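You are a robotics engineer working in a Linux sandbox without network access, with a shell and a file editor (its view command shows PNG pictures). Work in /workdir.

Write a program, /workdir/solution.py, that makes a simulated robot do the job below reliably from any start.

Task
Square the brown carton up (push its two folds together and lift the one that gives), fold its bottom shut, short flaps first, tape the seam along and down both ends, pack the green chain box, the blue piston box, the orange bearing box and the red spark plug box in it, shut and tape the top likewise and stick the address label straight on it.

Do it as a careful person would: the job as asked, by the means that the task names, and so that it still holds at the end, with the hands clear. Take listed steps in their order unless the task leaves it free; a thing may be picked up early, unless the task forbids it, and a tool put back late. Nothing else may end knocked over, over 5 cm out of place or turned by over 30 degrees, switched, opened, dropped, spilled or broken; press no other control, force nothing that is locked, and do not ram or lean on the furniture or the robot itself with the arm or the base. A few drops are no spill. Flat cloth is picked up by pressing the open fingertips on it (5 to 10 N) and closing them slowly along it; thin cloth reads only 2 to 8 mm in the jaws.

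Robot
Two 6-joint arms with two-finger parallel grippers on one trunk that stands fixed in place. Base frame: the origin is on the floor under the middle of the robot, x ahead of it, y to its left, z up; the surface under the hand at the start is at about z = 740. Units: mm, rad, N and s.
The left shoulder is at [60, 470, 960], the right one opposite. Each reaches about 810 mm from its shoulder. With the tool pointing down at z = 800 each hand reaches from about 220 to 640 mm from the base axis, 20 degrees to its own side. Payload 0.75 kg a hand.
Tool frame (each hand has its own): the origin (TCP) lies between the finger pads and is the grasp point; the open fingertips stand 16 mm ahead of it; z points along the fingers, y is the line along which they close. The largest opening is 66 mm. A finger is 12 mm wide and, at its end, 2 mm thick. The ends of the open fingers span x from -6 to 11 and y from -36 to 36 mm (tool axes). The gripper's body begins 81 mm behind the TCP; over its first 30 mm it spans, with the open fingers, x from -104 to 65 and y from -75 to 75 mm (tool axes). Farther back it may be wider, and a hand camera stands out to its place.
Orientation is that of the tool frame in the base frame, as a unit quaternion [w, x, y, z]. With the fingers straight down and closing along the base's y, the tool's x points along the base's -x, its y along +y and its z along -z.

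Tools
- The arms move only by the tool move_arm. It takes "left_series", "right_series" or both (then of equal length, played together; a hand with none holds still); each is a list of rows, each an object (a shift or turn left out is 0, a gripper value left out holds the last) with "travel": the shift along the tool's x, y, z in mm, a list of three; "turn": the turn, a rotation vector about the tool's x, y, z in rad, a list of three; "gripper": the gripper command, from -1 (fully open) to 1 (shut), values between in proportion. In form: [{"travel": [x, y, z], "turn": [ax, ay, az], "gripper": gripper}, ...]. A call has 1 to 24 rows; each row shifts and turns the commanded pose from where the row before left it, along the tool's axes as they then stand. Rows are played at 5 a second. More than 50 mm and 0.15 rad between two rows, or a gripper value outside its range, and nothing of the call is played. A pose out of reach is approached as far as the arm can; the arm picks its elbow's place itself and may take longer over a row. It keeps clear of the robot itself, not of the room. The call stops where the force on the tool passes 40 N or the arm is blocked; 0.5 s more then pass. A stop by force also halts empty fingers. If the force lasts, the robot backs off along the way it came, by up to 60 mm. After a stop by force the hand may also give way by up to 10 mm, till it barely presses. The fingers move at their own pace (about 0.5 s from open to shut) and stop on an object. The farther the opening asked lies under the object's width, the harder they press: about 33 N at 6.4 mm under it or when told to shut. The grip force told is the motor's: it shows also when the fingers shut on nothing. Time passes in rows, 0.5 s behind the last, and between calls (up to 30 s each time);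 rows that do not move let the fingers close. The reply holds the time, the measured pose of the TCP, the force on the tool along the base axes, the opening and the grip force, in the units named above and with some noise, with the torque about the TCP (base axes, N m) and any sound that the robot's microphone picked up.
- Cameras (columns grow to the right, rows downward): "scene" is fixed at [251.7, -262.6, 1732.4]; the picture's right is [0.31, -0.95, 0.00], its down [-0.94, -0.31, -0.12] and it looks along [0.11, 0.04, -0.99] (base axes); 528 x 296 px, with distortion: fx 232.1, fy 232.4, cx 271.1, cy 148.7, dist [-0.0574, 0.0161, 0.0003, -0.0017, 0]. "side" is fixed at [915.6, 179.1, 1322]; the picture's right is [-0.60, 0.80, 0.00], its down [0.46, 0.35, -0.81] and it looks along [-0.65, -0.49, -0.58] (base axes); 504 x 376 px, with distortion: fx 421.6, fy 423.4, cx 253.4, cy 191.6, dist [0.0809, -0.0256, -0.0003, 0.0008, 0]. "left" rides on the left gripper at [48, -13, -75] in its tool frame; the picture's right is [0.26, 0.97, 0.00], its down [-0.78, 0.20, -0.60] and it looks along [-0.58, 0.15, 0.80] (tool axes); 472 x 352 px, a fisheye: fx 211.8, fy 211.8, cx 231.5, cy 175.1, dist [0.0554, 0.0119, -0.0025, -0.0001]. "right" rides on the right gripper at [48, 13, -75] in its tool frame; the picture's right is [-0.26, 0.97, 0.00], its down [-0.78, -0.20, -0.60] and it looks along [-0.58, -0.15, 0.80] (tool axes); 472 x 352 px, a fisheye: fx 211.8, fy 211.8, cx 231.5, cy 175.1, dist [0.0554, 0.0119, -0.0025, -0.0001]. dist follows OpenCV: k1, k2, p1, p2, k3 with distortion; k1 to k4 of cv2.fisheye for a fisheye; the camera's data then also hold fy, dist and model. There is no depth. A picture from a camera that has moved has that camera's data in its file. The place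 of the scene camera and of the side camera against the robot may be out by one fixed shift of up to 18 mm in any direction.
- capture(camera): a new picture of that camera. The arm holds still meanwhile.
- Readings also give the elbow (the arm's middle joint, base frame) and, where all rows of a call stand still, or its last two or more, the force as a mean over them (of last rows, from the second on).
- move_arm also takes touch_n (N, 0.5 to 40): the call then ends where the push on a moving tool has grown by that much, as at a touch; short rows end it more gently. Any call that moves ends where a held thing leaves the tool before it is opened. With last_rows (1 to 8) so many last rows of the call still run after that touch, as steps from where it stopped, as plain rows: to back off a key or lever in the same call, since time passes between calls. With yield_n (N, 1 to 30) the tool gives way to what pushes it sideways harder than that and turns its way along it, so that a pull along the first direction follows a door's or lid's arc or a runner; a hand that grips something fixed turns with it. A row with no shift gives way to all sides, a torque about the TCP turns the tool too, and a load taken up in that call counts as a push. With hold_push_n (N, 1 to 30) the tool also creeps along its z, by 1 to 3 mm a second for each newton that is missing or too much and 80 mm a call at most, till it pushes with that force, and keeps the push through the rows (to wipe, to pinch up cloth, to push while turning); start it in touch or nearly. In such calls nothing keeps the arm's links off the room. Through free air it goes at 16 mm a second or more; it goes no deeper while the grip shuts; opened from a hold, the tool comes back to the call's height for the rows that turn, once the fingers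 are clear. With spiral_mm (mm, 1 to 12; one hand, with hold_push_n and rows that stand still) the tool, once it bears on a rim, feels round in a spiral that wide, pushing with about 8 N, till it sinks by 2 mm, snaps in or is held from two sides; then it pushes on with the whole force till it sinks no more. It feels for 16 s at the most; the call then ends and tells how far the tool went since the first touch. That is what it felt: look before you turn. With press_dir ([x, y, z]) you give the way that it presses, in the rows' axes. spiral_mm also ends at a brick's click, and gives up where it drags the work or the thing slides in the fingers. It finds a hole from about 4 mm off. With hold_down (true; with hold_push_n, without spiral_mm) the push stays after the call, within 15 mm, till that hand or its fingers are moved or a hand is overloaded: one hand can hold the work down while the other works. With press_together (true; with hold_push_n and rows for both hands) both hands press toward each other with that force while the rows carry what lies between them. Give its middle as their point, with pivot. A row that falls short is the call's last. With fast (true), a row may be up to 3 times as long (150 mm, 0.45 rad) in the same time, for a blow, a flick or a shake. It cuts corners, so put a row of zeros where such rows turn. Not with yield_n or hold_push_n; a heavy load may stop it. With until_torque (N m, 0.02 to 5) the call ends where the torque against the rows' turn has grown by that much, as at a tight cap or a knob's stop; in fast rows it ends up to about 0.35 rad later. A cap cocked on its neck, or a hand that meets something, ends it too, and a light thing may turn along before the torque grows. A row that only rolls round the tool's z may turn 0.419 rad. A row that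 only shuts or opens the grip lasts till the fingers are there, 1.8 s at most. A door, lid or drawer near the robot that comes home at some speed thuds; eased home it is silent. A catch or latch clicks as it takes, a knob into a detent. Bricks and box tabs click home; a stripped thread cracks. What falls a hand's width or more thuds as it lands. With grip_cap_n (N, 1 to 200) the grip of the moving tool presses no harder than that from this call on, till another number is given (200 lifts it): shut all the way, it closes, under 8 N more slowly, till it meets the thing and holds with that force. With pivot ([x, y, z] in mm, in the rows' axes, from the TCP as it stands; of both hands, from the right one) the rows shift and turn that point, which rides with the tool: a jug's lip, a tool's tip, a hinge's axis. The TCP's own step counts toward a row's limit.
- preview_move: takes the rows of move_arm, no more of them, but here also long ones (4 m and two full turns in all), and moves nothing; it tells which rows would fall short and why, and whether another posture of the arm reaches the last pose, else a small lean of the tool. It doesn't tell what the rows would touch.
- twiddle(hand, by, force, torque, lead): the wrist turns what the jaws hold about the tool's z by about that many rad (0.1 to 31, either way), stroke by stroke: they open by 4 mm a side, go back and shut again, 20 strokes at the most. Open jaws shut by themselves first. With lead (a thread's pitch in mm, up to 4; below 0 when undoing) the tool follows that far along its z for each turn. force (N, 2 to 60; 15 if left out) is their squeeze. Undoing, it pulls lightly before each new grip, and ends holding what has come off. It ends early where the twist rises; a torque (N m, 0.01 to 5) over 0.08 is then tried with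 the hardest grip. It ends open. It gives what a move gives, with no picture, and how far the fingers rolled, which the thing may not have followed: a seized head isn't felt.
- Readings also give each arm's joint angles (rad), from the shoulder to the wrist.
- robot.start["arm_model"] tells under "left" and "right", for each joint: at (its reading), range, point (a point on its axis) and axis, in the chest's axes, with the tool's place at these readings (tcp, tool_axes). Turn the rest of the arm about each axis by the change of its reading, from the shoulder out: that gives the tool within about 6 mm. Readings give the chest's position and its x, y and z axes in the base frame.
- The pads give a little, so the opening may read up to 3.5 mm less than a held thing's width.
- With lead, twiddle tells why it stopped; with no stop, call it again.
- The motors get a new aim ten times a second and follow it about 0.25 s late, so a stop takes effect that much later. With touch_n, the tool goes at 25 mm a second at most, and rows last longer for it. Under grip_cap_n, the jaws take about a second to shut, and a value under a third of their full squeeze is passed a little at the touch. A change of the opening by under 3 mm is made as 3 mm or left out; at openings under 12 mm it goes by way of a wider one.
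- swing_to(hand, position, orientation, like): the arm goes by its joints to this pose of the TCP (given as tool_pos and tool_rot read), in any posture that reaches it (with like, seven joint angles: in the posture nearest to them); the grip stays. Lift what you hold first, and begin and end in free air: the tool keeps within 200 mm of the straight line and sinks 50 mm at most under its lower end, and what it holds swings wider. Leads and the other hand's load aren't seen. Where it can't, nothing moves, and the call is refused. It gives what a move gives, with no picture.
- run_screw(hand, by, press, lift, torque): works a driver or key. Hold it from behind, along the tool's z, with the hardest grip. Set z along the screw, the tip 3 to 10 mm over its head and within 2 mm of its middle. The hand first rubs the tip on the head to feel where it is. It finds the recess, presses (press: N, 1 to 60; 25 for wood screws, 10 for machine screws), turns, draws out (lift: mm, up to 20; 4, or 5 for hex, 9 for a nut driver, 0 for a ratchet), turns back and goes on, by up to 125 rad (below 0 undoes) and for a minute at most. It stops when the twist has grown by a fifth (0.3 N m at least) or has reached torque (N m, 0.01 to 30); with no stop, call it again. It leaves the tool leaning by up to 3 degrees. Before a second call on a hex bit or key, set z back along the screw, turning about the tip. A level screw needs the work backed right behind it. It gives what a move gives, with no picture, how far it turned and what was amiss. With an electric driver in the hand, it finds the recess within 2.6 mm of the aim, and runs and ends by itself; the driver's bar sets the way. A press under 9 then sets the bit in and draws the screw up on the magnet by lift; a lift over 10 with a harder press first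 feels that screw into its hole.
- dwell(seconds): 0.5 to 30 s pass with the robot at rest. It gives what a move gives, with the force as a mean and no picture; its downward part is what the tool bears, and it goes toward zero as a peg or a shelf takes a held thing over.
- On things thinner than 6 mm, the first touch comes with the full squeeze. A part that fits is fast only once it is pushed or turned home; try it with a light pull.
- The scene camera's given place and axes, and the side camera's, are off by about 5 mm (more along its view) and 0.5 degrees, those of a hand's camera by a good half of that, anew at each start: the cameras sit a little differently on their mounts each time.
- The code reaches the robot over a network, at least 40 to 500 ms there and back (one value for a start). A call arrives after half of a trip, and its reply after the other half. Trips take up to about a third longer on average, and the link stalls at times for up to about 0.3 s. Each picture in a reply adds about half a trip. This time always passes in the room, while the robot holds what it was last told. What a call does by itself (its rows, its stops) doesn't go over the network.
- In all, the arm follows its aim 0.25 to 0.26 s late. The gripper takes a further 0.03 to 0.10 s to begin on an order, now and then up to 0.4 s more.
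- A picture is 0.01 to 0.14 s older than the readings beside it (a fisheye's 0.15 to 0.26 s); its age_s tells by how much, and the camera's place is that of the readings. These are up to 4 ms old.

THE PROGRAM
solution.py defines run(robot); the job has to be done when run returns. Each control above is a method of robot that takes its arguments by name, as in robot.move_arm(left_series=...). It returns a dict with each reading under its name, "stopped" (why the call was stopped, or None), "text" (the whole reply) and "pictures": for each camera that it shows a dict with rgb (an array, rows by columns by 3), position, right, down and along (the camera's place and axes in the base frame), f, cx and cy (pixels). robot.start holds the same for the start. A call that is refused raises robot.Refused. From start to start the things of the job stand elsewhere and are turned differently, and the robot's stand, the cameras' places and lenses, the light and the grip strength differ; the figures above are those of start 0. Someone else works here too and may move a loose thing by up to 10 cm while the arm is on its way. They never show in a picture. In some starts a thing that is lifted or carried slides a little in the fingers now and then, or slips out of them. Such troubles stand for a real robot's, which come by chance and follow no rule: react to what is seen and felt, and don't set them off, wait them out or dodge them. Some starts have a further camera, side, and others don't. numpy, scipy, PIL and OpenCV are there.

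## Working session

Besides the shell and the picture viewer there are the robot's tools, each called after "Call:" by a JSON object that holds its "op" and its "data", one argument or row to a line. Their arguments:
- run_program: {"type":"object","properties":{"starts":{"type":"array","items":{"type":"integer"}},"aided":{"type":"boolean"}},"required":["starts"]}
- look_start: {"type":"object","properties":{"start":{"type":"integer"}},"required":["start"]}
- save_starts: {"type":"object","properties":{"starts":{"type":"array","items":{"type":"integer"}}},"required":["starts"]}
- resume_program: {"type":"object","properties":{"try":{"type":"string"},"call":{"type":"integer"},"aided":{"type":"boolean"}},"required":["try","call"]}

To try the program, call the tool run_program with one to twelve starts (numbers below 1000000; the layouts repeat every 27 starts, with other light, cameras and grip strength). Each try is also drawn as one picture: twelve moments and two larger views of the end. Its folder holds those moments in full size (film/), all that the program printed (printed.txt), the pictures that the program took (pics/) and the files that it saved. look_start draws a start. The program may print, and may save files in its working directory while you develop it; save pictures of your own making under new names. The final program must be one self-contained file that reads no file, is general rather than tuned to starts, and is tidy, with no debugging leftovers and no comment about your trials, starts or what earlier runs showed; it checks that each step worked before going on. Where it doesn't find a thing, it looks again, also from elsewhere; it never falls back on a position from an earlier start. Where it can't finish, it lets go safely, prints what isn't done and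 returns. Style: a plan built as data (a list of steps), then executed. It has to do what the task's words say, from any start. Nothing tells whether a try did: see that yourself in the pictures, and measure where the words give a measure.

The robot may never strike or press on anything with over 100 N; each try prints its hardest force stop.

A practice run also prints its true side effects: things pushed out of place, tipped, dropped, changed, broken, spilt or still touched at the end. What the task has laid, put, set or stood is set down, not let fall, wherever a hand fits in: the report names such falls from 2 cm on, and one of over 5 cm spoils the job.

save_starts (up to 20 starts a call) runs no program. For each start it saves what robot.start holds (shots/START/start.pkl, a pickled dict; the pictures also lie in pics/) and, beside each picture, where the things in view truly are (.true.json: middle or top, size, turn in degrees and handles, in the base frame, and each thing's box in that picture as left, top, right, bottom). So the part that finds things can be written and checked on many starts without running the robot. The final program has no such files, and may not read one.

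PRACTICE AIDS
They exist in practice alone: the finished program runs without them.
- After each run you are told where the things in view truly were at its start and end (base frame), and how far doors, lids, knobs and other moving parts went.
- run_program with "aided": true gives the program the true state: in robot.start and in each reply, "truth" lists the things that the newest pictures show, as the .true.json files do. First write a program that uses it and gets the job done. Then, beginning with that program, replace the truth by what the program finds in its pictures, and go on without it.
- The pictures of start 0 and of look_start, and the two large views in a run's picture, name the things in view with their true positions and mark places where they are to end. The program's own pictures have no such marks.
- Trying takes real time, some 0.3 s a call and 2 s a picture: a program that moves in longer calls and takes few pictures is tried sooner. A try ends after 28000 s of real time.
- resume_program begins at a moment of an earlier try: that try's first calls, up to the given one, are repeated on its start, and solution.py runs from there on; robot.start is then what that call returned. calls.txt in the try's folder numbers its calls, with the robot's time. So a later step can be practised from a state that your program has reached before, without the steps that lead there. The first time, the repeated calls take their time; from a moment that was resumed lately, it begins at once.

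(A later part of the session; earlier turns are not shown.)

Call:
{"op": "run_program", "data": {
  "starts": [81,82,83,84,87,90,94,97],
  "aided": true
}}

```text
start 81: the program ran to its end; ended at 353 s after 141 calls; force stops 0; side effects: none; picture: runs/076_start81/film.png
truly, at the start (base frame, mm): brown carton middle [280.0, -274.0, 742.0], turned -72.0 degrees; green chain box middle [245.0, -29.0, 751.0], turned -61.0 degrees; brown carton inside top [237.0, -288.0, 813.0], turned -72.0 degrees; blue piston box middle [466.0, -80.0, 761.0], turned 96.0 degrees; orange bearing box middle [401.0, -2.0, 750.0], turned -92.0 degrees; red spark plug box middle [345.0, 84.0, 752.0], turned 143.0 degrees; address label middle [507.0, 70.0, 815.0], turned -85.0 degrees; brown carton back wall middle [323.0, -407.0, 751.0], turned to 178.0 degrees (shut 90.0, open 0.0); brown carton back top flap middle [405.0, -381.0, 751.0], turned to 0.0 degrees (shut 90.0, open 0.0); brown carton back bottom flap middle [240.0, -434.0, 751.0], turned to 0.0 degrees (shut 90.0, open 0.0); white linen tray middle [335.0, 360.0, 760.0], turned -90.0 degrees; brown carton front top flap middle [362.0, -248.0, 742.0], turned to 0.0 degrees (shut 90.0, open 0.0); brown carton left wall middle [270.0, -246.0, 748.0], turned to 2.0 degrees (shut 90.0, open 0.0); brown carton left top flap middle [349.0, -220.0, 748.0], turned to 0.0 degrees (shut 90.0, open 0.0); orange sock tray middle [590.0, 410.0, 760.0], turned -90.0 degrees; red tape gun middle [434.0, -552.0, 769.0], turned 16.0 degrees
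truly, at the end (base frame, mm): brown carton middle [330.0, -196.0, 861.0], turned -34.0 degrees; green chain box middle [245.0, -29.0, 751.0], turned -61.0 degrees; brown carton inside top [370.0, -136.0, 906.0], turned -34.0 degrees; blue piston box middle [575.0, -42.0, 761.0], turned 130.0 degrees; orange bearing box middle [408.0, 67.0, 750.0], turned -108.0 degrees; red spark plug box middle [312.0, 145.0, 752.0], turned 126.0 degrees; address label middle [507.0, 70.0, 815.0], turned -85.0 degrees; brown carton front bottom flap middle [317.0, -214.0, 940.0], turned to -38.3 degrees (shut 90.0, open 0.0); brown carton right bottom flap middle [434.0, -178.0, 930.0], turned to 53.4 degrees (shut 90.0, open 0.0); brown carton left bottom flap middle [310.0, -98.0, 931.0], turned to 50.8 degrees (shut 90.0, open 0.0); brown carton right wall middle [457.0, -195.0, 861.0], turned to 87.3 degrees (shut 90.0, open 0.0); white linen tray middle [335.0, 360.0, 760.0], turned -90.0 degrees; brown carton front top flap middle [330.0, -195.0, 775.0], turned to 1.9 degrees (shut 90.0, open 0.0); brown carton back bottom flap middle [426.0, -64.0, 942.0], turned to -34.0 degrees (shut 90.0, open 0.0); brown carton left wall middle [288.0, -81.0, 861.0], turned to 87.3 degrees (shut 90.0, open 0.0); brown carton back wall middle [415.0, -80.0, 861.0], turned to 92.7 degrees (shut 90.0, open 0.0)
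truly, parts that move: brown carton back wall turns from 90 (shut) to 0 (open) degrees: 178 at the start, 45 to 178 on the way, 92.7 at the end; brown carton back top flap turns from 90 (shut) to 0 (open) degrees: 0 at the start, -0.1 to 3.5 on the way, 1.6 at the end; brown carton back bottom flap turns from 90 (shut) to 0 (open) degrees: 0 at the start, -71.2 to 5.5 on the way, -34 at the end; brown carton front top flap turns from 90 (shut) to 0 (open) degrees: 0 at the start, -0.8 to 6.2 on the way, 1.9 at the end; brown carton left wall turns from 90 (shut) to 0 (open) degrees: 2 at the start, 2 to 135 on the way, 87.3 at the end; brown carton left top flap turns from 90 (shut) to 0 (open) degrees: 0 at the start, -1.4 to 0 on the way, -1.3 at the end; brown carton front bottom flap turns from 90 (shut) to 0 (open) degrees: 0 at the start, -78.1 to 0.3 on the way, -38.3 at the end; brown carton left bottom flap turns from 90 (shut) to 0 (open) degrees: 0 at the start, -2.8 to 96.8 on the way, 50.8 at the end

start 82: the program ran to its end; ended at 1007 s after 457 calls; force stops 3, the hardest at 43 N; side effects: none; picture: runs/076_start82/film.png
truly, at the start (base frame, mm): brown carton middle [442.0, -186.0, 742.0], turned -87.0 degrees; green chain box middle [339.0, -14.0, 751.0], turned -162.0 degrees; brown carton inside top [397.0, -188.0, 813.0], turned -87.0 degrees; blue piston box middle [274.0, 125.0, 761.0], turned 50.0 degrees; orange bearing box middle [533.0, -33.0, 750.0], turned 68.0 degrees; red spark plug box middle [384.0, 149.0, 752.0], turned 16.0 degrees; address label middle [504.0, 108.0, 815.0], turned -80.0 degrees; label feeder middle [529.0, 113.0, 777.0], turned -80.0 degrees; brown carton back bottom flap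 middle [362.0, -330.0, 751.0], turned to 0.0 degrees (shut 90.0, open 0.0); brown carton front bottom flap middle [355.0, -190.0, 742.0], turned to 0.0 degrees (shut 90.0, open 0.0); brown carton left bottom flap middle [358.0, -160.0, 748.0], turned to 0.0 degrees (shut 90.0, open 0.0); brown carton back wall middle [449.0, -325.0, 751.0], turned to 178.0 degrees (shut 90.0, open 0.0); brown carton left wall middle [440.0, -155.0, 748.0], turned to 2.0 degrees (shut 90.0, open 0.0); brown carton left top flap middle [523.0, -151.0, 748.0], turned to 0.0 degrees (shut 90.0, open 0.0); brown carton back top flap middle [535.0, -321.0, 751.0], turned to 0.0 degrees (shut 90.0, open 0.0); brown carton front top flap middle [528.0, -181.0, 742.0], turned to 0.0 degrees (shut 90.0, open 0.0)
truly, at the end (base frame, mm): brown carton middle [465.0, -142.0, 792.0], turned 146.0 degrees; green chain box middle [508.0, -80.0, 802.0], turned -123.0 degrees; red spark plug box middle [505.0, -83.0, 825.0], turned -124.0 degrees; address label middle [504.0, 108.0, 815.0], turned -80.0 degrees; brown carton front top flap middle [466.0, -141.0, 879.0], turned to 3.0 degrees (shut 90.0, open 0.0); white linen tray middle [335.0, 410.0, 760.0], turned -90.0 degrees; red tape gun middle [396.0, -571.0, 769.0], turned 4.0 degrees; brown carton right top flap middle [447.0, -42.0, 851.0], turned to 70.8 degrees (shut 90.0, open 0.0); brown carton left top flap middle [557.0, -119.0, 841.0], turned to 86.3 degrees (shut 90.0, open 0.0); label feeder middle [529.0, 113.0, 777.0], turned -80.0 degrees; brown carton right wall middle [419.0, -24.0, 792.0], turned to 87.7 degrees (shut 90.0, open 0.0); brown carton left wall middle [587.0, -138.0, 792.0], turned to 87.7 degrees (shut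 90.0, open 0.0); orange sock tray middle [590.0, 460.0, 760.0], turned -90.0 degrees; brown carton back top flap middle [545.0, -15.0, 878.0], turned to -10.0 degrees (shut 90.0, open 0.0); brown carton left bottom flap middle [557.0, -119.0, 745.0], turned to 89.7 degrees (shut 90.0, open 0.0)
truly, parts that move: brown carton back bottom flap turns from 90 (shut) to 0 (open) degrees: 0 at the start, -86.6 to 90.3 on the way, 90 at the end; brown carton front bottom flap turns from 90 (shut) to 0 (open) degrees: 0 at the start, -73.9 to 90.4 on the way, 90 at the end; brown carton left bottom flap turns from 90 (shut) to 0 (open) degrees: 0 at the start, -0.5 to 153.4 on the way, 89.7 at the end; brown carton back wall turns from 90 (shut) to 0 (open) degrees: 178 at the start, 45 to 178 on the way, 92.3 at the end; brown carton left wall turns from 90 (shut) to 0 (open) degrees: 2 at the start, 2 to 135 on the way, 87.7 at the end; brown carton left top flap turns from 90 (shut) to 0 (open) degrees: 0 at the start, -1.4 to 159.3 on the way, 86.3 at the end; brown carton back top flap turns from 90 (shut) to 0 (open) degrees: 0 at the start, -78.4 to 2.8 on the way, -10 at the end; brown carton front top flap turns from 90 (shut) to 0 (open) degrees: 0 at the start, -76.5 to 15.5 on the way, 3 at the end

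start 83: the program ran to its end; ended at 1102 s after 501 calls; force stops 0; side effects: none; picture: runs/076_start83/film.png
truly, at the start (base frame, mm): brown carton middle [409.0, -61.0, 742.0], turned -75.0 degrees; green chain box middle [248.0, 106.0, 751.0], turned -104.0 degrees; brown carton inside top [366.0, -72.0, 813.0], turned -75.0 degrees; blue piston box middle [352.0, 106.0, 761.0], turned 114.0 degrees; orange bearing box middle [366.0, 209.0, 750.0], turned 121.0 degrees; red spark plug box middle [285.0, 255.0, 752.0], turned -58.0 degrees; address label middle [481.0, 238.0, 815.0], turned -98.0 degrees; label feeder middle [507.0, 234.0, 777.0], turned -98.0 degrees; brown carton left bottom flap middle [322.0, -53.0, 748.0], turned to 0.0 degrees (shut 90.0, open 0.0); brown carton front bottom flap middle [326.0, -83.0, 742.0], turned to 0.0 degrees (shut 90.0, open 0.0); brown carton left wall middle [402.0, -32.0, 748.0], turned to 2.0 degrees (shut 90.0, open 0.0); brown carton back bottom flap middle [361.0, -218.0, 751.0], turned to 0.0 degrees (shut 90.0, open 0.0); brown carton back wall middle [445.0, -196.0, 751.0], turned to 178.0 degrees (shut 90.0, open 0.0); brown carton left top flap middle [481.0, -11.0, 748.0], turned to 0.0 degrees (shut 90.0, open 0.0); brown carton front top flap middle [493.0, -39.0, 742.0], turned to 0.0 degrees (shut 90.0, open 0.0); white linen tray middle [335.0, 510.0, 760.0], turned -90.0 degrees
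truly, at the end (base frame, mm): brown carton middle [356.0, -177.0, 792.0], turned 149.0 degrees; red spark plug box middle [388.0, -114.0, 821.0], turned 59.0 degrees; address label middle [394.0, -111.0, 845.0], turned -119.0 degrees; brown carton front top flap middle [374.0, -147.0, 843.0], turned to 90.2 degrees (shut 90.0, open 0.0); brown carton left top flap middle [448.0, -149.0, 839.0], turned to 90.0 degrees (shut 90.0, open 0.0); brown carton right top flap middle [334.0, -80.0, 839.0], turned to 90.0 degrees (shut 90.0, open 0.0); red tape gun middle [433.0, -442.0, 769.0], turned 10.0 degrees; brown carton back top flap middle [408.0, -83.0, 843.0], turned to 90.3 degrees (shut 90.0, open 0.0); brown carton left wall middle [479.0, -166.0, 792.0], turned to 88.6 degrees (shut 90.0, open 0.0); label feeder middle [507.0, 234.0, 777.0], turned -97.0 degrees; white linen tray middle [335.0, 510.0, 760.0], turned -90.0 degrees; brown carton right wall middle [303.0, -63.0, 792.0], turned to 88.6 degrees (shut 90.0, open 0.0); brown carton back wall middle [426.0, -52.0, 792.0], turned to 91.4 degrees (shut 90.0, open 0.0)
truly, parts that move: brown carton left bottom flap turns from 90 (shut) to 0 (open) degrees: 0 at the start, -0.2 to 153.8 on the way, 89.7 at the end; brown carton front bottom flap turns from 90 (shut) to 0 (open) degrees: 0 at the start, -75.1 to 90.4 on the way, 90 at the end; brown carton left wall turns from 90 (shut) to 0 (open) degrees: 2 at the start, 2 to 135 on the way, 88.6 at the end; brown carton back bottom flap turns from 90 (shut) to 0 (open) degrees: 0 at the start, -82 to 90.3 on the way, 90 at the end; brown carton back wall turns from 90 (shut) to 0 (open) degrees: 178 at the start, 45 to 178 on the way, 91.4 at the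 end; brown carton left top flap turns from 90 (shut) to 0 (open) degrees: 0 at the start, -1.4 to 159.6 on the way, 90 at the end; brown carton front top flap turns from 90 (shut) to 0 (open) degrees: 0 at the start, -74.9 to 90.4 on the way, 90.2 at the end; brown carton back top flap turns from 90 (shut) to 0 (open) degrees: 0 at the start, -77.4 to 90.4 on the way, 90.3 at the end

start 84: the program ran to its end; ended at 1354 s after 561 calls; force stops 0; side effects: none; picture: runs/076_start84/film.png
truly, at the start (base frame, mm): brown carton middle [539.0, -138.0, 742.0], turned -88.0 degrees; green chain box middle [390.0, 91.0, 751.0], turned 84.0 degrees; brown carton inside top [494.0, -139.0, 813.0], turned -88.0 degrees; blue piston box middle [445.0, 259.0, 761.0], turned 11.0 degrees; orange bearing box middle [556.0, 40.0, 750.0], turned -14.0 degrees; red spark plug box middle [515.0, 151.0, 752.0], turned 22.0 degrees; address label middle [633.0, 219.0, 815.0], turned -64.0 degrees; brown carton left bottom flap middle [456.0, -110.0, 748.0], turned to 0.0 degrees (shut 90.0, open 0.0); brown carton front bottom flap middle [453.0, -141.0, 742.0], turned to 0.0 degrees (shut 90.0, open 0.0); brown carton back bottom flap middle [457.0, -281.0, 751.0], turned to 0.0 degrees (shut 90.0, open 0.0); brown carton left wall middle [538.0, -108.0, 748.0], turned to 2.0 degrees (shut 90.0, open 0.0); brown carton back wall middle [543.0, -278.0, 751.0], turned to 178.0 degrees (shut 90.0, open 0.0); brown carton left top flap middle [620.0, -106.0, 748.0], turned to 0.0 degrees (shut 90.0, open 0.0); brown carton front top flap middle [625.0, -136.0, 742.0], turned to 0.0 degrees (shut 90.0, open 0.0); brown carton back top flap middle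 [629.0, -275.0, 751.0], turned to 0.0 degrees (shut 90.0, open 0.0); red tape gun middle [504.0, -480.0, 769.0], turned 24.0 degrees
truly, at the end (base frame, mm): brown carton middle [333.0, -196.0, 792.0], turned 148.0 degrees; brown carton inside top [371.0, -135.0, 748.0], turned 148.0 degrees; address label middle [374.0, -137.0, 845.0], turned -122.0 degrees; brown carton front top flap middle [352.0, -165.0, 843.0], turned to 90.4 degrees (shut 90.0, open 0.0); brown carton left top flap middle [426.0, -170.0, 838.0], turned to 91.3 degrees (shut 90.0, open 0.0); brown carton right top flap middle [314.0, -99.0, 839.0], turned to 90.7 degrees (shut 90.0, open 0.0); brown carton back top flap middle [388.0, -103.0, 843.0], turned to 90.1 degrees (shut 90.0, open 0.0); brown carton left wall middle [456.0, -188.0, 792.0], turned to 89.1 degrees (shut 90.0, open 0.0); brown carton right wall middle [284.0, -80.0, 792.0], turned to 89.1 degrees (shut 90.0, open 0.0); brown carton back wall middle [407.0, -73.0, 792.0], turned to 90.9 degrees (shut 90.0, open 0.0); red tape gun middle [503.0, -482.0, 769.0], turned 23.0 degrees; white linen tray middle [435.0, 510.0, 760.0], turned -90.0 degrees; label feeder middle [657.0, 230.0, 777.0], turned -64.0 degrees
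truly, parts that move: brown carton left bottom flap turns from 90 (shut) to 0 (open) degrees: 0 at the start, 0 to 153.9 on the way, 89.7 at the end; brown carton front bottom flap turns from 90 (shut) to 0 (open) degrees: 0 at the start, -77.2 to 90.4 on the way, 90 at the end; brown carton back bottom flap turns from 90 (shut) to 0 (open) degrees: 0 at the start, -74 to 90.3 on the way, 90 at the end; brown carton left wall turns from 90 (shut) to 0 (open) degrees: 2 at the start, 2 to 135 on the way, 89.1 at the end; brown carton back wall turns from 90 (shut) to 0 (open) degrees: 178 at the start, 45 to 178 on the way, 90.9 at the end; brown carton left top flap turns from 90 (shut) to 0 (open) degrees: 0 at the start, -1.4 to 161.2 on the way, 91.3 at the end; brown carton front top flap turns from 90 (shut) to 0 (open) degrees: 0 at the start, -76 to 90.6 on the way, 90.4 at the end; brown carton back top flap turns from 90 (shut) to 0 (open) degrees: 0 at the start, -76.5 to 90.4 on the way, 90.1 at the end

start 87: the program ran to its end; ended at 1319 s after 580 calls; force stops 0; side effects: none; picture: runs/076_start87/film.png
truly, at the start (base frame, mm): brown carton middle [463.0, -228.0, 742.0], turned -101.0 degrees; green chain box middle [287.0, 0.0, 751.0], turned 91.0 degrees; brown carton inside top [419.0, -219.0, 813.0], turned -101.0 degrees; blue piston box middle [419.0, 93.0, 761.0], turned 97.0 degrees; orange bearing box middle [573.0, -6.0, 750.0], turned -157.0 degrees; red spark plug box middle [480.0, 19.0, 752.0], turned -170.0 degrees; address label middle [551.0, 175.0, 815.0], turned -90.0 degrees; brown carton back wall middle [436.0, -365.0, 751.0], turned to 178.0 degrees (shut 90.0, open 0.0); brown carton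 back bottom flap middle [351.0, -348.0, 751.0], turned to 0.0 degrees (shut 90.0, open 0.0); brown carton back top flap middle [520.0, -382.0, 751.0], turned to 0.0 degrees (shut 90.0, open 0.0); brown carton left wall middle [468.0, -198.0, 748.0], turned to 2.0 degrees (shut 90.0, open 0.0); brown carton front bottom flap middle [378.0, -211.0, 742.0], turned to 0.0 degrees (shut 90.0, open 0.0); brown carton front top flap middle [547.0, -244.0, 742.0], turned to 0.0 degrees (shut 90.0, open 0.0); brown carton left bottom flap middle [388.0, -182.0, 748.0], turned to 0.0 degrees (shut 90.0, open 0.0); brown carton left top flap middle [549.0, -214.0, 748.0], turned to 0.0 degrees (shut 90.0, open 0.0); red tape gun middle [432.0, -567.0, 769.0], turned 9.0 degrees
truly, at the end (base frame, mm): brown carton middle [371.0, -172.0, 792.0], turned 146.0 degrees; address label middle [412.0, -109.0, 845.0], turned -124.0 degrees; brown carton front top flap middle [391.0, -142.0, 843.0], turned to 90.2 degrees (shut 90.0, open 0.0); white linen tray middle [385.0, 410.0, 760.0], turned -90.0 degrees; brown carton left top flap middle [465.0, -148.0, 839.0], turned to 90.0 degrees (shut 90.0, open 0.0); brown carton right top flap middle [355.0, -74.0, 839.0], turned to 90.0 degrees (shut 90.0, open 0.0); brown carton back top flap middle [429.0, -80.0, 843.0], turned to 90.3 degrees (shut 90.0, open 0.0); brown carton left wall middle [495.0, -168.0, 792.0], turned to 88.9 degrees (shut 90.0, open 0.0); brown carton right wall middle [325.0, -55.0, 792.0], turned to 88.9 degrees (shut 90.0, open 0.0); red tape gun middle [430.0, -565.0, 769.0], turned 7.0 degrees; label feeder middle [578.0, 175.0, 777.0], turned -90.0 degrees; brown carton back wall middle [449.0,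 -51.0, 792.0], turned to 91.1 degrees (shut 90.0, open 0.0); orange sock tray middle [640.0, 460.0, 760.0], turned -90.0 degrees
truly, parts that move: brown carton back wall turns from 90 (shut) to 0 (open) degrees: 178 at the start, 45 to 178 on the way, 91.1 at the end; brown carton back bottom flap turns from 90 (shut) to 0 (open) degrees: 0 at the start, -82.5 to 90.3 on the way, 90 at the end; brown carton back top flap turns from 90 (shut) to 0 (open) degrees: 0 at the start, -74.5 to 90.3 on the way, 90.3 at the end; brown carton left wall turns from 90 (shut) to 0 (open) degrees: 2 at the start, 2 to 135 on the way, 88.9 at the end; brown carton front bottom flap turns from 90 (shut) to 0 (open) degrees: 0 at the start, -74.8 to 90.4 on the way, 90 at the end; brown carton front top flap turns from 90 (shut) to 0 (open) degrees: 0 at the start, -75.3 to 90.4 on the way, 90.2 at the end; brown carton left bottom flap turns from 90 (shut) to 0 (open) degrees: 0 at the start, -1.8 to 153.4 on the way, 89.7 at the end; brown carton left top flap turns from 90 (shut) to 0 (open) degrees: 0 at the start, -1.4 to 161.2 on the way, 90 at the end

start 90: the program ran to its end; ended at 983 s after 484 calls; force stops 0; side effects: none; picture: runs/076_start90/film.png
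truly, at the start (base frame, mm): brown carton middle [315.0, -96.0, 742.0], turned -75.0 degrees; green chain box middle [273.0, 279.0, 751.0], turned -160.0 degrees; brown carton inside top [272.0, -108.0, 813.0], turned -75.0 degrees; blue piston box middle [323.0, 126.0, 761.0], turned -42.0 degrees; orange bearing box middle [402.0, 276.0, 750.0], turned 36.0 degrees; red spark plug box middle [497.0, 21.0, 752.0], turned 75.0 degrees; address label middle [506.0, 246.0, 815.0], turned -106.0 degrees; brown carton left wall middle [307.0, -67.0, 748.0], turned to 2.0 degrees (shut 90.0, open 0.0); brown carton left top flap middle [386.0, -46.0, 748.0], turned to 0.0 degrees (shut 90.0, open 0.0); brown carton front top flap middle [398.0, -74.0, 742.0], turned to 0.0 degrees (shut 90.0, open 0.0); brown carton left bottom flap middle [227.0, -89.0, 748.0], turned to 0.0 degrees (shut 90.0, open 0.0); brown carton front bottom flap middle [231.0, -119.0, 742.0], turned to 0.0 degrees (shut 90.0, open 0.0); brown carton back wall middle [351.0, -231.0, 751.0], turned to 178.0 degrees (shut 90.0, open 0.0); brown carton back top flap middle [435.0, -209.0, 751.0], turned to 0.0 degrees (shut 90.0, open 0.0); brown carton back bottom flap middle [268.0, -254.0, 751.0], turned to 0.0 degrees (shut 90.0, open 0.0); label feeder middle [531.0, 239.0, 777.0], turned -106.0 degrees
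truly, at the end (base frame, mm): brown carton middle [355.0, -170.0, 792.0], turned 150.0 degrees; green chain box middle [391.0, -106.0, 798.0], turned -120.0 degrees; brown carton inside top [390.0, -108.0, 748.0], turned 150.0 degrees; blue piston box middle [402.0, -111.0, 767.0], turned 150.0 degrees; orange bearing box middle [352.0, -82.0, 757.0], turned -30.0 degrees; red spark plug box middle [389.0, -104.0, 821.0], turned 60.0 degrees; address label middle [393.0, -103.0, 845.0], turned -120.0 degrees; brown carton front top flap middle [372.0, -139.0, 843.0], turned to 90.3 degrees (shut 90.0, open 0.0); brown carton left top flap middle [447.0, -141.0, 839.0], turned to 90.0 degrees (shut 90.0, open 0.0); red tape gun middle [422.0, -443.0, 769.0], turned 11.0 degrees; brown carton right top flap middle [333.0, -74.0, 839.0], turned to 90.0 degrees (shut 90.0, open 0.0); brown carton back top flap middle [408.0, -76.0, 843.0], turned to 90.3 degrees (shut 90.0, open 0.0); brown carton left wall middle [478.0, -158.0, 792.0], turned to 89.4 degrees (shut 90.0, open 0.0); white linen tray middle [335.0, 510.0, 760.0], turned -90.0 degrees; brown carton front bottom flap middle [372.0, -139.0, 742.0], turned to 90.0 degrees (shut 90.0, open 0.0); label feeder middle [531.0, 239.0, 777.0], turned -106.0 degrees
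truly, parts that move: brown carton left wall turns from 90 (shut) to 0 (open) degrees: 2 at the start, 2 to 135 on the way, 89.4 at the end; brown carton left top flap turns from 90 (shut) to 0 (open) degrees: 0 at the start, -1.4 to 159.8 on the way, 90 at the end; brown carton front top flap turns from 90 (shut) to 0 (open) degrees: 0 at the start, -76.7 to 90.3 on the way, 90.3 at the end; brown carton left bottom flap turns from 90 (shut) to 0 (open) degrees: 0 at the start, 0 to 153.2 on the way, 89.7 at the end; brown carton front bottom flap turns from 90 (shut) to 0 (open) degrees: 0 at the start, -77.7 to 90.3 on the way, 90 at the end; brown carton back wall turns from 90 (shut) to 0 (open) degrees: 178 at the start, 45 to 178 on the way, 90.6 at the end; brown carton back top flap turns from 90 (shut) to 0 (open) degrees: 0 at the start, -75 to 90.4 on the way, 90.3 at the end; brown carton back bottom flap turns from 90 (shut) to 0 (open) degrees: 0 at the start, -74.6 to 90.3 on the way, 90 at the end

start 94: the program ran to its end; ended at 1213 s after 594 calls; force stops 0; side effects: none; picture: runs/076_start94/film.png
truly, at the start (base frame, mm): brown carton middle [347.0, -207.0, 742.0], turned -85.0 degrees; green chain box middle [271.0, 79.0, 751.0], turned -117.0 degrees; brown carton inside top [303.0, -210.0, 813.0], turned -85.0 degrees; blue piston box middle [479.0, -33.0, 761.0], turned -19.0 degrees; orange bearing box middle [372.0, 72.0, 750.0], turned 60.0 degrees; red spark plug box middle [246.0, -31.0, 752.0], turned -23.0 degrees; address label middle [551.0, 91.0, 815.0], turned -65.0 degrees; brown carton back top flap middle [445.0, -339.0, 751.0], turned to 0.0 degrees (shut 90.0, open 0.0); brown carton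 back wall middle [359.0, -346.0, 751.0], turned to 178.0 degrees (shut 90.0, open 0.0); brown carton front top flap middle [433.0, -199.0, 742.0], turned to 0.0 degrees (shut 90.0, open 0.0); brown carton left top flap middle [427.0, -170.0, 748.0], turned to 0.0 degrees (shut 90.0, open 0.0); brown carton left wall middle [344.0, -177.0, 748.0], turned to 2.0 degrees (shut 90.0, open 0.0); brown carton back bottom flap middle [273.0, -353.0, 751.0], turned to 0.0 degrees (shut 90.0, open 0.0); brown carton front bottom flap middle [261.0, -214.0, 742.0], turned to 0.0 degrees (shut 90.0, open 0.0); brown carton left bottom flap middle [262.0, -183.0, 748.0], turned to 0.0 degrees (shut 90.0, open 0.0); leaflet middle [702.0, -264.0, 873.0], turned -89.0 degrees
truly, at the end (base frame, mm): brown carton middle [341.0, -188.0, 792.0], turned 150.0 degrees; address label middle [381.0, -123.0, 845.0], turned -122.0 degrees; brown carton front top flap middle [359.0, -157.0, 843.0], turned to 90.3 degrees (shut 90.0, open 0.0); brown carton left top flap middle [432.0, -159.0, 839.0], turned to 89.9 degrees (shut 90.0, open 0.0); white linen tray middle [335.0, 410.0, 760.0], turned -90.0 degrees; brown carton right top flap middle [319.0, -91.0, 839.0], turned to 89.9 degrees (shut 90.0, open 0.0); brown carton back top flap middle [392.0, -92.0, 843.0], turned to 90.3 degrees (shut 90.0, open 0.0); brown carton left wall middle [463.0, -176.0, 792.0], turned to 88.2 degrees (shut 90.0, open 0.0); brown carton right wall middle [287.0, -73.0, 792.0], turned to 88.2 degrees (shut 90.0, open 0.0); brown carton back wall middle [410.0, -62.0, 792.0], turned to 91.8 degrees (shut 90.0, open 0.0); red tape gun middle [447.0, -596.0, 769.0], turned 12.0 degrees; orange sock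 tray middle [590.0, 460.0, 760.0], turned -90.0 degrees; label feeder middle [575.0, 102.0, 777.0], turned -65.0 degrees; leaflet middle [702.0, -264.0, 873.0], turned -89.0 degrees
truly, parts that move: brown carton back top flap turns from 90 (shut) to 0 (open) degrees: 0 at the start, -82.7 to 90.4 on the way, 90.3 at the end; brown carton back wall turns from 90 (shut) to 0 (open) degrees: 178 at the start, 45 to 178 on the way, 91.8 at the end; brown carton front top flap turns from 90 (shut) to 0 (open) degrees: 0 at the start, -78.7 to 90.4 on the way, 90.3 at the end; brown carton left top flap turns from 90 (shut) to 0 (open) degrees: 0 at the start, -1.4 to 160.7 on the way, 89.9 at the end; brown carton left wall turns from 90 (shut) to 0 (open) degrees: 2 at the start, 2 to 135 on the way, 88.2 at the end; brown carton back bottom flap turns from 90 (shut) to 0 (open) degrees: 0 at the start, -87.4 to 90.4 on the way, 90 at the end; brown carton front bottom flap turns from 90 (shut) to 0 (open) degrees: 0 at the start, -77.4 to 90.3 on the way, 90 at the end; brown carton left bottom flap turns from 90 (shut) to 0 (open) degrees: 0 at the start, -1.5 to 153.7 on the way, 89.7 at the end

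start 97: the program ran to its end; ended at 1196 s after 529 calls; force stops 0; side effects: none; picture: runs/076_start97/film.png
truly, at the start (base frame, mm): brown carton middle [318.0, -179.0, 742.0], turned -86.0 degrees; green chain box middle [281.0, 119.0, 751.0], turned -61.0 degrees; brown carton inside top [274.0, -182.0, 813.0], turned -86.0 degrees; blue piston box middle [428.0, 38.0, 761.0], turned 37.0 degrees; orange bearing box middle [525.0, -60.0, 750.0], turned 25.0 degrees; red spark plug box middle [384.0, 124.0, 752.0], turned 167.0 degrees; address label middle [518.0, 182.0, 815.0], turned -89.0 degrees; brown carton left wall middle [316.0, -149.0, 748.0], turned to 2.0 degrees (shut 90.0, open 0.0); brown carton back wall middle [328.0, -319.0, 751.0], turned to 178.0 degrees (shut 90.0, open 0.0); brown carton left top flap middle [398.0, -143.0, 748.0], turned to 0.0 degrees (shut 90.0, open 0.0); brown carton front top flap middle [404.0, -173.0, 742.0], turned to 0.0 degrees (shut 90.0, open 0.0); brown carton back top flap middle [414.0, -313.0, 751.0], turned to 0.0 degrees (shut 90.0, open 0.0); brown carton left bottom flap middle [234.0, -155.0, 748.0], turned to 0.0 degrees (shut 90.0, open 0.0); brown carton front bottom flap middle [232.0, -185.0, 742.0], turned to 0.0 degrees (shut 90.0, open 0.0); brown carton back bottom flap middle [242.0, -325.0, 751.0], turned to 0.0 degrees (shut 90.0, open 0.0); red tape gun middle [411.0, -496.0, 769.0], turned 24.0 degrees
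truly, at the end (base frame, mm): brown carton middle [350.0, -176.0, 792.0], turned 149.0 degrees; green chain box middle [385.0, -111.0, 797.0], turned 60.0 degrees; blue piston box middle [401.0, -117.0, 767.0], turned -121.0 degrees; orange bearing box middle [351.0, -87.0, 757.0], turned -31.0 degrees; red spark plug box middle [382.0, -111.0, 820.0], turned 59.0 degrees; address label middle [387.0, -116.0, 845.0], turned -122.0 degrees; brown carton front top flap middle [368.0, -146.0, 843.0], turned to 90.2 degrees (shut 90.0, open 0.0); brown carton left top flap middle [443.0, -149.0, 839.0], turned to 90.0 degrees (shut 90.0, open 0.0); white linen tray middle [335.0, 460.0, 760.0], turned -90.0 degrees; brown carton right top flap middle [330.0, -80.0, 839.0], turned to 90.0 degrees (shut 90.0, open 0.0); brown carton back top flap middle [404.0, -83.0, 843.0], turned to 90.3 degrees (shut 90.0, open 0.0); red tape gun middle [407.0, -492.0, 769.0], turned 23.0 degrees; brown carton left wall middle [474.0, -167.0, 792.0], turned to 89.2 degrees (shut 90.0, open 0.0); brown carton front bottom flap middle [368.0, -146.0, 742.0], turned to 90.0 degrees (shut 90.0, open 0.0); brown carton right wall middle [299.0, -61.0, 792.0], turned to 89.2 degrees (shut 90.0, open 0.0); label feeder middle [544.0, 182.0, 777.0], turned -89.0 degrees
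truly, parts that move: brown carton left wall turns from 90 (shut) to 0 (open) degrees: 2 at the start, 2 to 135 on the way, 89.2 at the end; brown carton back wall turns from 90 (shut) to 0 (open) degrees: 178 at the start, 45 to 178 on the way, 90.8 at the end; brown carton left top flap turns from 90 (shut) to 0 (open) degrees: 0 at the start, -1.4 to 160.2 on the way, 90 at the end; brown carton front top flap turns from 90 (shut) to 0 (open) degrees: 0 at the start, -75.2 to 90.4 on the way, 90.2 at the end; brown carton back top flap turns from 90 (shut) to 0 (open) degrees: 0 at the start, -75.4 to 90.4 on the way, 90.3 at the end; brown carton left bottom flap turns from 90 (shut) to 0 (open) degrees: 0 at the start, -0.6 to 153.9 on the way, 89.7 at the end; brown carton front bottom flap turns from 90 (shut) to 0 (open) degrees: 0 at the start, -75.7 to 90.3 on the way, 90 at the end; brown carton back bottom flap turns from 90 (shut) to 0 (open) degrees: 0 at the start, -78.9 to 90.4 on the way, 90 at the end
```

```bash
cd /workdir; dev/sum 076 | grep -v "^!! TROUBLE"
```

```text
076_start81 (L0) end #139 351s take the hands clear (14 min) | k [0.165, 0.167, 0.183]
  #134 337s [fold the bottom short flap] !! ('a move ended early (out of reach)') 
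  #134 337s [fold the bottom short flap] Could not back off: the left arm cannot follow its way.
  #134 337s [fold the bottom short flap] Could not back off: the left arm cannot follow its way.
  #134 337s [fold the bottom short flap] Could not back off: the left arm cannot follow its way.
  #134 337s [fold the bottom short flap] Could not back off: the left arm cannot follow its way.
076_start82 (L1) end #455 1006s take the hands clear (34 min) | k [0.133, 0.164, 0.171]
   cover 2799999999999999 39999999999999999999999999999 9999999999999920
  #250 581s [pack the orange bearing bo] !! ('a move ended early (stopped in row 4 (right hand): the held thing left the tool; the commanded pose is now the measured one)'
  #318 716s [pack the green chain box (] !! ('a move ended early (stopped in row 6 (right hand): the held thing left the tool; the commanded pose is now the measured one)'
  #401 888s [fold the top long flaps (3] !! ('a move ended early (stopped in row 18 (right hand): the force on the tool passed its limit at 43 N (the readings are from aft
  #415 921s [fold the top long flaps (3] !! ('a move ended early (stopped in row 18 (left hand): the arm was blocked (hand on something outside); the commanded pose is now
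  #431 955s [fold the top long flaps (3] !! ('a move ended early (stopped in row 16 (right hand): the force on the tool passed its limit at 40 N (the readings are from aft
  #444 985s [fold the top long flaps (3] !! ('a move ended early (stopped in row 17 (right hand): the force on the tool passed its limit at 42 N (the readings are from aft
076_start83 (L2) end #499 1100s take the hands clear (39 min) | k [0.142, 0.163, 0.169]
   cover 0000015999999998 49999999999999999999999999999 9999999999999981
  #374 834s [fold the top long flaps (3] !! ('the long flaps did not fold over') 
   cover 9999999999999995 19999999999999999999999999999 9999999997100139
076_start84 (L3) end #559 1352s take the hands clear (44 min) | k [0.144, 0.145, 0.15]
   cover 1599999999999999 59999999999999999999999999999 9999999999999930
  #239 619s [pack the orange bearing bo] !! ('a move ended early (stopped in row 6 (left hand): the held thing left the tool; the commanded pose is now the measured one)')
  #257 656s [pack the orange bearing bo] !! ('the orange bearing box has come to lie out of reach') 
  #354 862s [pack the red spark plug bo] !! ('a move ended early (stopped in row 6 (left hand): the held thing left the tool; the commanded pose is now the measured one)')
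  #426 1033s [fold the top long flaps (3] !! ('the long flaps did not fold over') 
   cover 9999999999999999 89999999999999999999999999999 9999999999999999
076_start87 (L6) end #578 1317s take the hands clear (44 min) | k [0.132, 0.132, 0.145]
   cover 3699999999999999 48999999999999999999999999999 9999999999999950
  #380 873s [fold the top long flaps (3] !! ('the long flaps did not fold over') 
   cover 9999999999999997 39960001999999999999999999999 9999600001999999
  #464 1072s [inspect the top tape (38 m] !! ('tape is missing on the seam') 
   cover 9999999999999999 48999999999999999999999999999 9999999999999999
076_start90 (L9) end #482 982s take the hands clear (35 min) | k [0.124, 0.128, 0.137]
   cover 2799999999999999 03999999999999999999999999999 9999999999999910
   cover 9999999999999999 17999999999999999999999999999 9999999999999999
076_start94 (L13) end #592 1212s take the hands clear (43 min) | k [0.142, 0.146, 0.147]
   cover 0379999999999999 99999999999999999999999999997 9999999999999100
  #358 742s [fold the top long flaps (2] !! ('the long flaps did not fold over') 
  #376 782s [fold the top long flaps (2] !! ('the long flaps did not fold over') 
   cover 9999999999999999 69999999999999999999999999999 9999200004999999
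  #476 993s [inspect the top tape (35 m] !! ('tape is missing on the near end') 
   cover 9999999999999999 99999999999999999999999999999 9999999999999999
076_start97 (L16) end #527 1194s take the hands clear (39 min) | k [0.143, 0.163, 0.164]
   cover 2799999999999999 19999999999999999999999999999 9999999999999940
  #258 629s [pack the orange bearing bo] !! ('a move ended early (stopped in row 6 (right hand): the held thing left the tool; the commanded pose is now the measured one)'
  #301 708s [pack the blue piston box (] !! ('a move ended early (stopped in row 6 (right hand): the held thing left the tool; the commanded pose is now the measured one)'
   cover 9999999999999999 07899999999999999999999999999 9999999998999999
```

```bash
cd /workdir; sed -n '/== set the carton at the work place to shut its bottom/,$p' runs/076_start81/log.txt | cut -c1-200 | head -32; for s in 82 83 84 87 94 90; do echo $s; grep -B3 -A8 "== fold the top long" runs/076_start$s/log.txt | grep -E " p\[|locate|stopped" | cut -c1-170 | head -6; done
```

```text
== set the carton at the work place to shut its bottom (12 min)
#110 282s L [ 326  316 1045] e[  6 -15  21] w40.0 f9 R [ 332 -152 1005] e[ 0  0 -2] w40.0 f11
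#111 284s R [ 332 -150  948] e[1 1 1] w40.0 f5
#112 285s R [ 331 -151  946] e[-1  1 -1] w2.3 f5
#113 289s R [ 347 -170  948] e[0 1 1] w2.3 f3
#114 291s R [ 347 -170  947] e[0 1 0] w30.4 f3
#115 292s R [ 346 -171 1007] e[ 0  0 -5] w30.4 f5
#116 296s L [ 327  -45 1088] e[  4 -16   5] w66.1 f21 R [ 311 -162 1089] e[0 1 0] w66.1 f10
   locate [ 389. -116.] y149 shear 84 flaps [-2 -2  0 -4] k0.165 1.1s err [-1. -1.] -0.9 sh1 fl[-3 -1  0 -3]
   T#119 pic33 BB:1 BW:96 FB:0 FT:0 LB:-1 LT:-1 LW:83 RB:-1 RW:83 | carton [347, -173, 861] y-30.0 t90 | inside [383, -111, 906] y-30.0 tNone
   -> resume at 120
== spread the bottom long flaps (13 min)
#121 303s L [ 416 -105 1015] e[  4 -13   4] w0.0 f20 R [ 365 -139 1011] e[-1  1 -1] w0.0 f11
#122 307s L [453 -32 929] e[ -5 -18   4] p[ 1  1 -7] w0.0 f20 R [ 320 -215  926] e[0 2 1] p[-1 -1 -7] w0.0 f9
#123 310s L [ 429  -84 1007] e[ 7 -9 -5] w0.0 f13 R [ 358 -157 1011] e[ 1 -1 -1] w0.0 f11
#124 313s L [ 334  -63 1089] e[  6 -15   0] w66.1 f15 R [ 325 -162 1091] e[ 0  1 -4] w65.8 f6
   locate [ 390. -111.] y149 shear 84 flaps [-38  -2 -40  -4] k0.223 1.3s err [-1.  1.] 0.4 sh-1 fl[-4 -1 -2 -3]
   T#127 pic36 BB:-34 BW:95 FB:-38 FT:0 LB:-1 LT:-1 LW:84 RB:-1 RW:84 | carton [348, -171, 861] y-31.0 t90 | inside [385, -109, 906] y-31.0 tNone
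   -> resume at 128
== fold the bottom short flaps (13 min)
#129 322s L [ 304  -67 1013] e[  8 -13  -3] w31.9 f20 R [ 480 -167 1013] e[-1  1 -1] w31.9 f16
#130 323s L [ 304  -66 1011] e[  8 -12  -5] w31.9 f20 R [ 482 -167 1014] e[0 1 1] w31.9 f5
#131 327s L [ 357 -107  935] e[ 1 -9  5] p[ 1  0 -4] w31.9 f18 R [ 430 -130  925] e[ 7 -6 -2] p[-1  0 -4] w32.2 f10
#132 330s L [ 310  -73 1012] e[  7 -14  -4] w31.9 f21 R [ 474 -163 1012] e[-1  0 -1] w31.9 f16
#133 334s L [ 299  -63 1004] e[  7 -12  -4] w0.0 f14 R [ 489 -170 1004] e[ 1  2 -3] w0.0 f8
#134 337s L [347 -91 908] e[0 0 0] w0.0 f6 R [ 439 -136  899] e[0 0 0] w0.0 f14 left hand out of reach, approached as far as the arm can: row 14 (row 14: the arm is stretched; short by 6.0 mm and 0.01
!! TROUBLE Trouble('a move ended early (out of reach)') ['fold_short_flaps:fold(bench, TUCKING)', 'fold:bench.move(ways(stroke.fold), step=11)', '_traced:_move(self,ways,*a,**k); spy=SPY[0]', 'move:se
   T#135 pic37 BB:-34 BW:92 FB:-38 LB:96 LT:-1 LW:87 RB:102 RT:0 RW:87 | carton [351, -171, 861] y-32.0 t90 | inside [389, -110, 906] y-32.0 tNone
Could not fold the bottom short flaps: a move ended early (out of reach).
Could not back off: the left arm cannot follow its way.
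Could not back off: the left arm cannot follow its way.
Could not back off: the left arm cannot follow its way.
82
   locate [ 388. -108.] y150 shear 92 flaps [-41  77 -38  90] k0.250 1.9s err [-1. 10.] 0.7 sh-0 fl[-2  6 -1  4]
#401 888s L [439 -57 898] e[0 0 0] w44.3 f7 R [ 385 -137  906] e[0 0 0] w44.1 f6 stopped in row 18 (right hand): the force on the tool passed its limit at 43 N (the readi
!! TROUBLE Trouble('a move ended early (stopped in row 18 (right hand): the force on the tool passed its limit at 43 N (the readings are from after the stop); the command
Could not fold the top long flaps: a move ended early (stopped in row 18 (right hand): the force on the tool passed its limit at 43 N (the readings are from after the sto
   locate [ 407. -101.] y140 shear 92 flaps [-50  68   1  88] k0.190 2.8s err [-3.  9.] 1.0 sh-0 fl[-39  -3   2   1]
#415 921s L [472 -32 900] e[0 0 0] w47.9 f2 R [ 417 -147  905] e[0 0 0] w43.9 f6 stopped in row 18 (left hand): the arm was blocked (hand on something outside); the comma
83
   locate [ 390. -110.] y149 shear 90 flaps [-38  78 -36  89] k0.246 2.1s err [-3. -2.] -0.2 sh-1 fl[ 0 -4  0  2]
#372 829s L [404 -97 875] e[18  3 19] p[ 0  0 -9] w43.2 f25 R [ 388 -124  857] e[-6 -5  2] p[ 0  0 -9] w40.0 f24
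   locate [ 387. -115.] y149 shear 90 flaps [26 83 47 90] k0.193 2.0s err [-3. -2.] 0.1 sh-1 fl[ 0 -3  1  3]
   locate [ 386. -114.] y149 shear 92 flaps [26 78 47 89] k0.192 1.5s err [-4. -2.] 0.2 sh1 fl[ 0 -7  1  2]
#389 866s L [ 376 -110  861] e[-5 -7  6] p[ 0  0 -9] w42.9 f12 R [ 388 -123  859] e[-4  2  4] p[ 0  0 -9] w43.5 f13
   locate [ 387. -116.] y149 shear 90 flaps [47 78 49 89] k0.199 1.2s err [-3. -3.] -0.1 sh-1 fl[ 1 -9  0  1]
84
   locate [ 399. -107.] y149 shear 92 flaps [-38  78 -38  92] k0.254 1.8s err [ 2. -0.] -0.4 sh-0 fl[ 0 -6  0  3]
#421 1019s L [401 -96 874] e[ 7  1 19] p[ 0  0 -9] w43.0 f30 R [ 404 -122  861] e[ 0 -4  6] p[ 0  0 -9] w39.2 f36
   locate [469. -94.] y-180 shear 90 flaps [-2 82 48 90] k0.166 3.9s err [ 1. -0.] 1.5 sh-2 fl[-1 -4  2  2]
   locate [470. -94.] y180 shear 90 flaps [-2 84 48 92] k0.201 3.6s err [ 0. -0.] 0.7 sh-1 fl[-1 -1  2  4]
   locate [471. -95.] y180 shear 90 flaps [-2 83 48 90] k0.211 1.4s err [ 2. -1.] 0.6 sh-1 fl[-1 -3  2  2]
#440 1069s L [461 -90 859] e[-2 -2  3] p[ 0  0 -9] w43.5 f12 R [485 -98 862] e[6 3 7] p[ 0  0 -9] w42.6 f19
87
   locate [ 396. -105.] y149 shear 90 flaps [-35  80 -36  90] k0.233 1.7s err [-5.  2.] 0.0 sh-0 fl[ 1 -2  0  3]
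#378 867s L [404 -94 874] e[12  1 18] p[ 0  0 -9] w42.8 f25 R [ 403 -118  857] e[ 3 -4  2] p[ 0  0 -9] w40.3 f20
   locate [ 400. -105.] y147 shear 90 flaps [28 83 47 90] k0.187 1.3s err [-6.  1.] 0.5 sh-1 fl[ 0 -2  0  3]
   locate [ 400. -105.] y147 shear 92 flaps [28 77 47 90] k0.184 1.3s err [-6.  1.] 0.2 sh1 fl[ 0 -8  0  3]
#395 905s L [388 -99 858] e[-6 -5  3] p[ 0  0 -9] w43.3 f13 R [ 407 -113  858] e[1 4 3] p[ 0  0 -9] w43.0 f13
   locate [ 399. -106.] y147 shear 92 flaps [47 77 50 90] k0.187 1.7s err [-7.  1.] -0.1 sh1 fl[  0 -10   1   3]
94
   locate [ 390. -105.] y151 shear 92 flaps [-40  84 -36  89] k0.237 2.0s err [ 2. -1.] -0.1 sh-1 fl[0 1 2 1]
#356 737s L [409 -88 881] e[24  7 25] p[ 0  0 -9] w46.4 f35 R [ 398 -118  860] e[ 3 -3  5] p[ 0  0 -9] w41.4 f18
   locate [ 381. -120.] y152 shear 90 flaps [ 8 80 47 88] k0.171 4.0s err [ 1. -2.] 0.1 sh-2 fl[ 0 -5  1  0]
   locate [ 381. -119.] y152 shear 92 flaps [ 8 74 46 88] k0.192 1.5s err [ 1. -1.] 0.1 sh1 fl[  0 -11   0   0]
#374 776s L [ 384 -109  879] e[ 9  0 23] p[ 0  0 -9] w42.9 f28 R [ 394 -145  858] e[  6 -15   3] p[ 0  0 -9] w38.4 f29
   locate [ 384. -132.] y160 shear 92 flaps [24 83 48 88] k0.178 4.0s err [ 1. -2.] -0.4 sh1 fl[ 0 -4  0 -1]
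90
   locate [ 396. -110.] y150 shear 92 flaps [-34  86 -36  92] k0.223 2.0s err [11. -2.] -1.0 sh1 fl[3 3 0 5]
#372 764s L [ 391 -103  854] e[ 0 -3 -2] p[ 0  0 -9] w43.4 f11 R [ 403 -119  859] e[2 2 4] p[ 0  0 -9] w43.2 f14
   locate [ 399. -108.] y149 shear 90 flaps [46 86 47 92] k0.184 1.7s err [ 9. -1.] -0.6 sh-0 fl[ 1 -1  1  5]
```

```bash
cd /workdir; for s in 82 83 84 87 94 90 97; do echo $s; for w in bottom top; do grep -A13 "== fold the $w short" runs/076_start$s/log.txt | grep -E " p\[.*w0|T#" | cut -c1-130 | sed 's/| carton.*//' | head -3 | tr '\n' ' ' | sed 's/  */ /g'; echo; done; done
```

```text
82
#114 257s L [324 -76 867] e[ 9 -4 4] p[-7 5 -2] w0.0 f7 R [ 460 -156 870] e[-3 6 8] p[ 7 -5 -2] w0.0 f19 T#119 pic37 BB:-43 BW:92 FB:-36 FT:0 LB:83 LT:-1 LW:87 RB:87 RW:87 
#392 865s L [330 -76 815] e[14 -9 21] p[-8 4 -2] w0.0 f18 R [ 457 -151 799] e[-7 3 5] p[ 8 -4 -2] w0.0 f27 T#397 pic110 BT:-38 BW:91 FB:90 FT:-37 LT:86 LW:88 RB:89 RT:71 RW:88 
83
#117 271s L [324 -74 863] e[10 -4 1] p[-7 5 -2] w0.0 f33 R [ 460 -154 865] e[-4 3 3] p[ 7 -5 -2] w0.0 f21 T#122 pic40 BB:-40 BW:92 FB:-36 FT:0 LB:83 LT:-1 LW:87 RB:86 RW:87 
#363 805s L [323 -72 798] e[ 9 -4 4] p[-7 4 -2] w0.0 f17 R [ 458 -157 798] e[-6 -1 4] p[ 7 -4 -2] w0.0 f26 T#368 pic100 BT:-37 BW:91 FB:90 FT:-36 LT:86 LW:88 RB:89 RT:82 RW:88 
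84
#111 284s L [325 -76 866] e[ 8 -3 3] p[-7 5 -2] w0.0 f7 R [ 466 -153 868] e[-3 6 6] p[ 7 -5 -2] w0.0 f19 T#116 pic38 BB:-36 BW:92 FB:-38 FT:0 LB:83 LT:-1 LW:87 RB:88 RW:87 
#412 993s L [332 -67 800] e[10 -3 5] p[-8 4 -2] w0.0 f9 R [ 468 -152 797] e[-1 5 3] p[ 8 -4 -2] w0.0 f26 T#417 pic117 BB:90 BT:-38 BW:91 FB:90 FT:-37 LT:89 LW:88 RB:89 RT:84 RW:88 
87
#136 312s L [325 -77 865] e[10 -3 3] p[-7 5 -2] w0.0 f15 R [ 464 -159 867] e[-1 3 4] p[ 7 -5 -2] w0.0 f21 T#141 pic43 BB:-41 BW:92 FB:-36 FT:0 LB:83 LT:-1 LW:87 RB:87 RW:87 
#369 843s L [328 -69 799] e[10 -4 5] p[-7 4 -2] w0.0 f5 R [ 469 -150 799] e[1 3 5] p[ 7 -4 -2] w0.0 f28 T#374 pic101 BT:-36 BW:90 FB:90 FT:-36 LT:87 LW:89 RB:89 RT:82 RW:89 
94
#114 240s L [326 -76 868] e[13 -2 6] p[-7 5 -2] w0.0 f9 R [ 463 -153 867] e[-3 4 5] p[ 7 -5 -2] w0.0 f22 T#119 pic37 BB:-43 BW:92 FB:-37 FT:0 LB:83 LT:0 LW:87 RB:86 RW:87 
#347 714s L [325 -67 796] e[11 0 2] p[-8 4 -2] w0.0 f9 R [ 460 -148 800] e[-5 7 5] p[ 8 -4 -2] w0.0 f18 T#352 pic96 BT:-40 BW:92 FB:90 FT:-38 LT:87 LW:87 RB:89 RT:83 RW:87 
90
#119 256s L [320 -73 871] e[10 -5 9] p[-7 5 -2] w0.0 f13 R [ 457 -153 867] e[-2 3 4] p[ 7 -5 -2] w0.0 f20 T#124 pic40 BB:-36 BW:92 FB:-37 FT:0 LB:82 LT:-1 LW:87 RB:86 RW:87 
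#363 742s L [327 -73 798] e[11 -4 4] p[-8 4 -2] w0.0 f8 R [ 465 -150 797] e[-2 4 3] p[ 8 -4 -2] w0.0 f24 T#368 pic100 BT:-36 BW:90 FB:90 FT:-37 LT:87 LW:89 RB:89 RT:82 RW:89 
97
#122 304s L [326 -77 868] e[ 8 -4 6] p[-7 5 -2] w0.0 f10 R [ 468 -151 868] e[-3 6 5] p[ 7 -5 -2] w0.0 f21 T#127 pic38 BB:-38 BW:92 FB:-36 FT:0 LB:83 LT:-1 LW:87 RB:87 RW:87 
#401 910s L [325 -70 799] e[ 7 -5 5] p[-8 4 -2] w0.0 f8 R [ 464 -147 800] e[-4 5 6] p[ 8 -4 -2] w0.0 f28 T#406 pic109 BB:90 BT:-36 BW:91 FB:90 FT:-36 LT:87 LW:88 RB:89 RT:83 RW:88 
```

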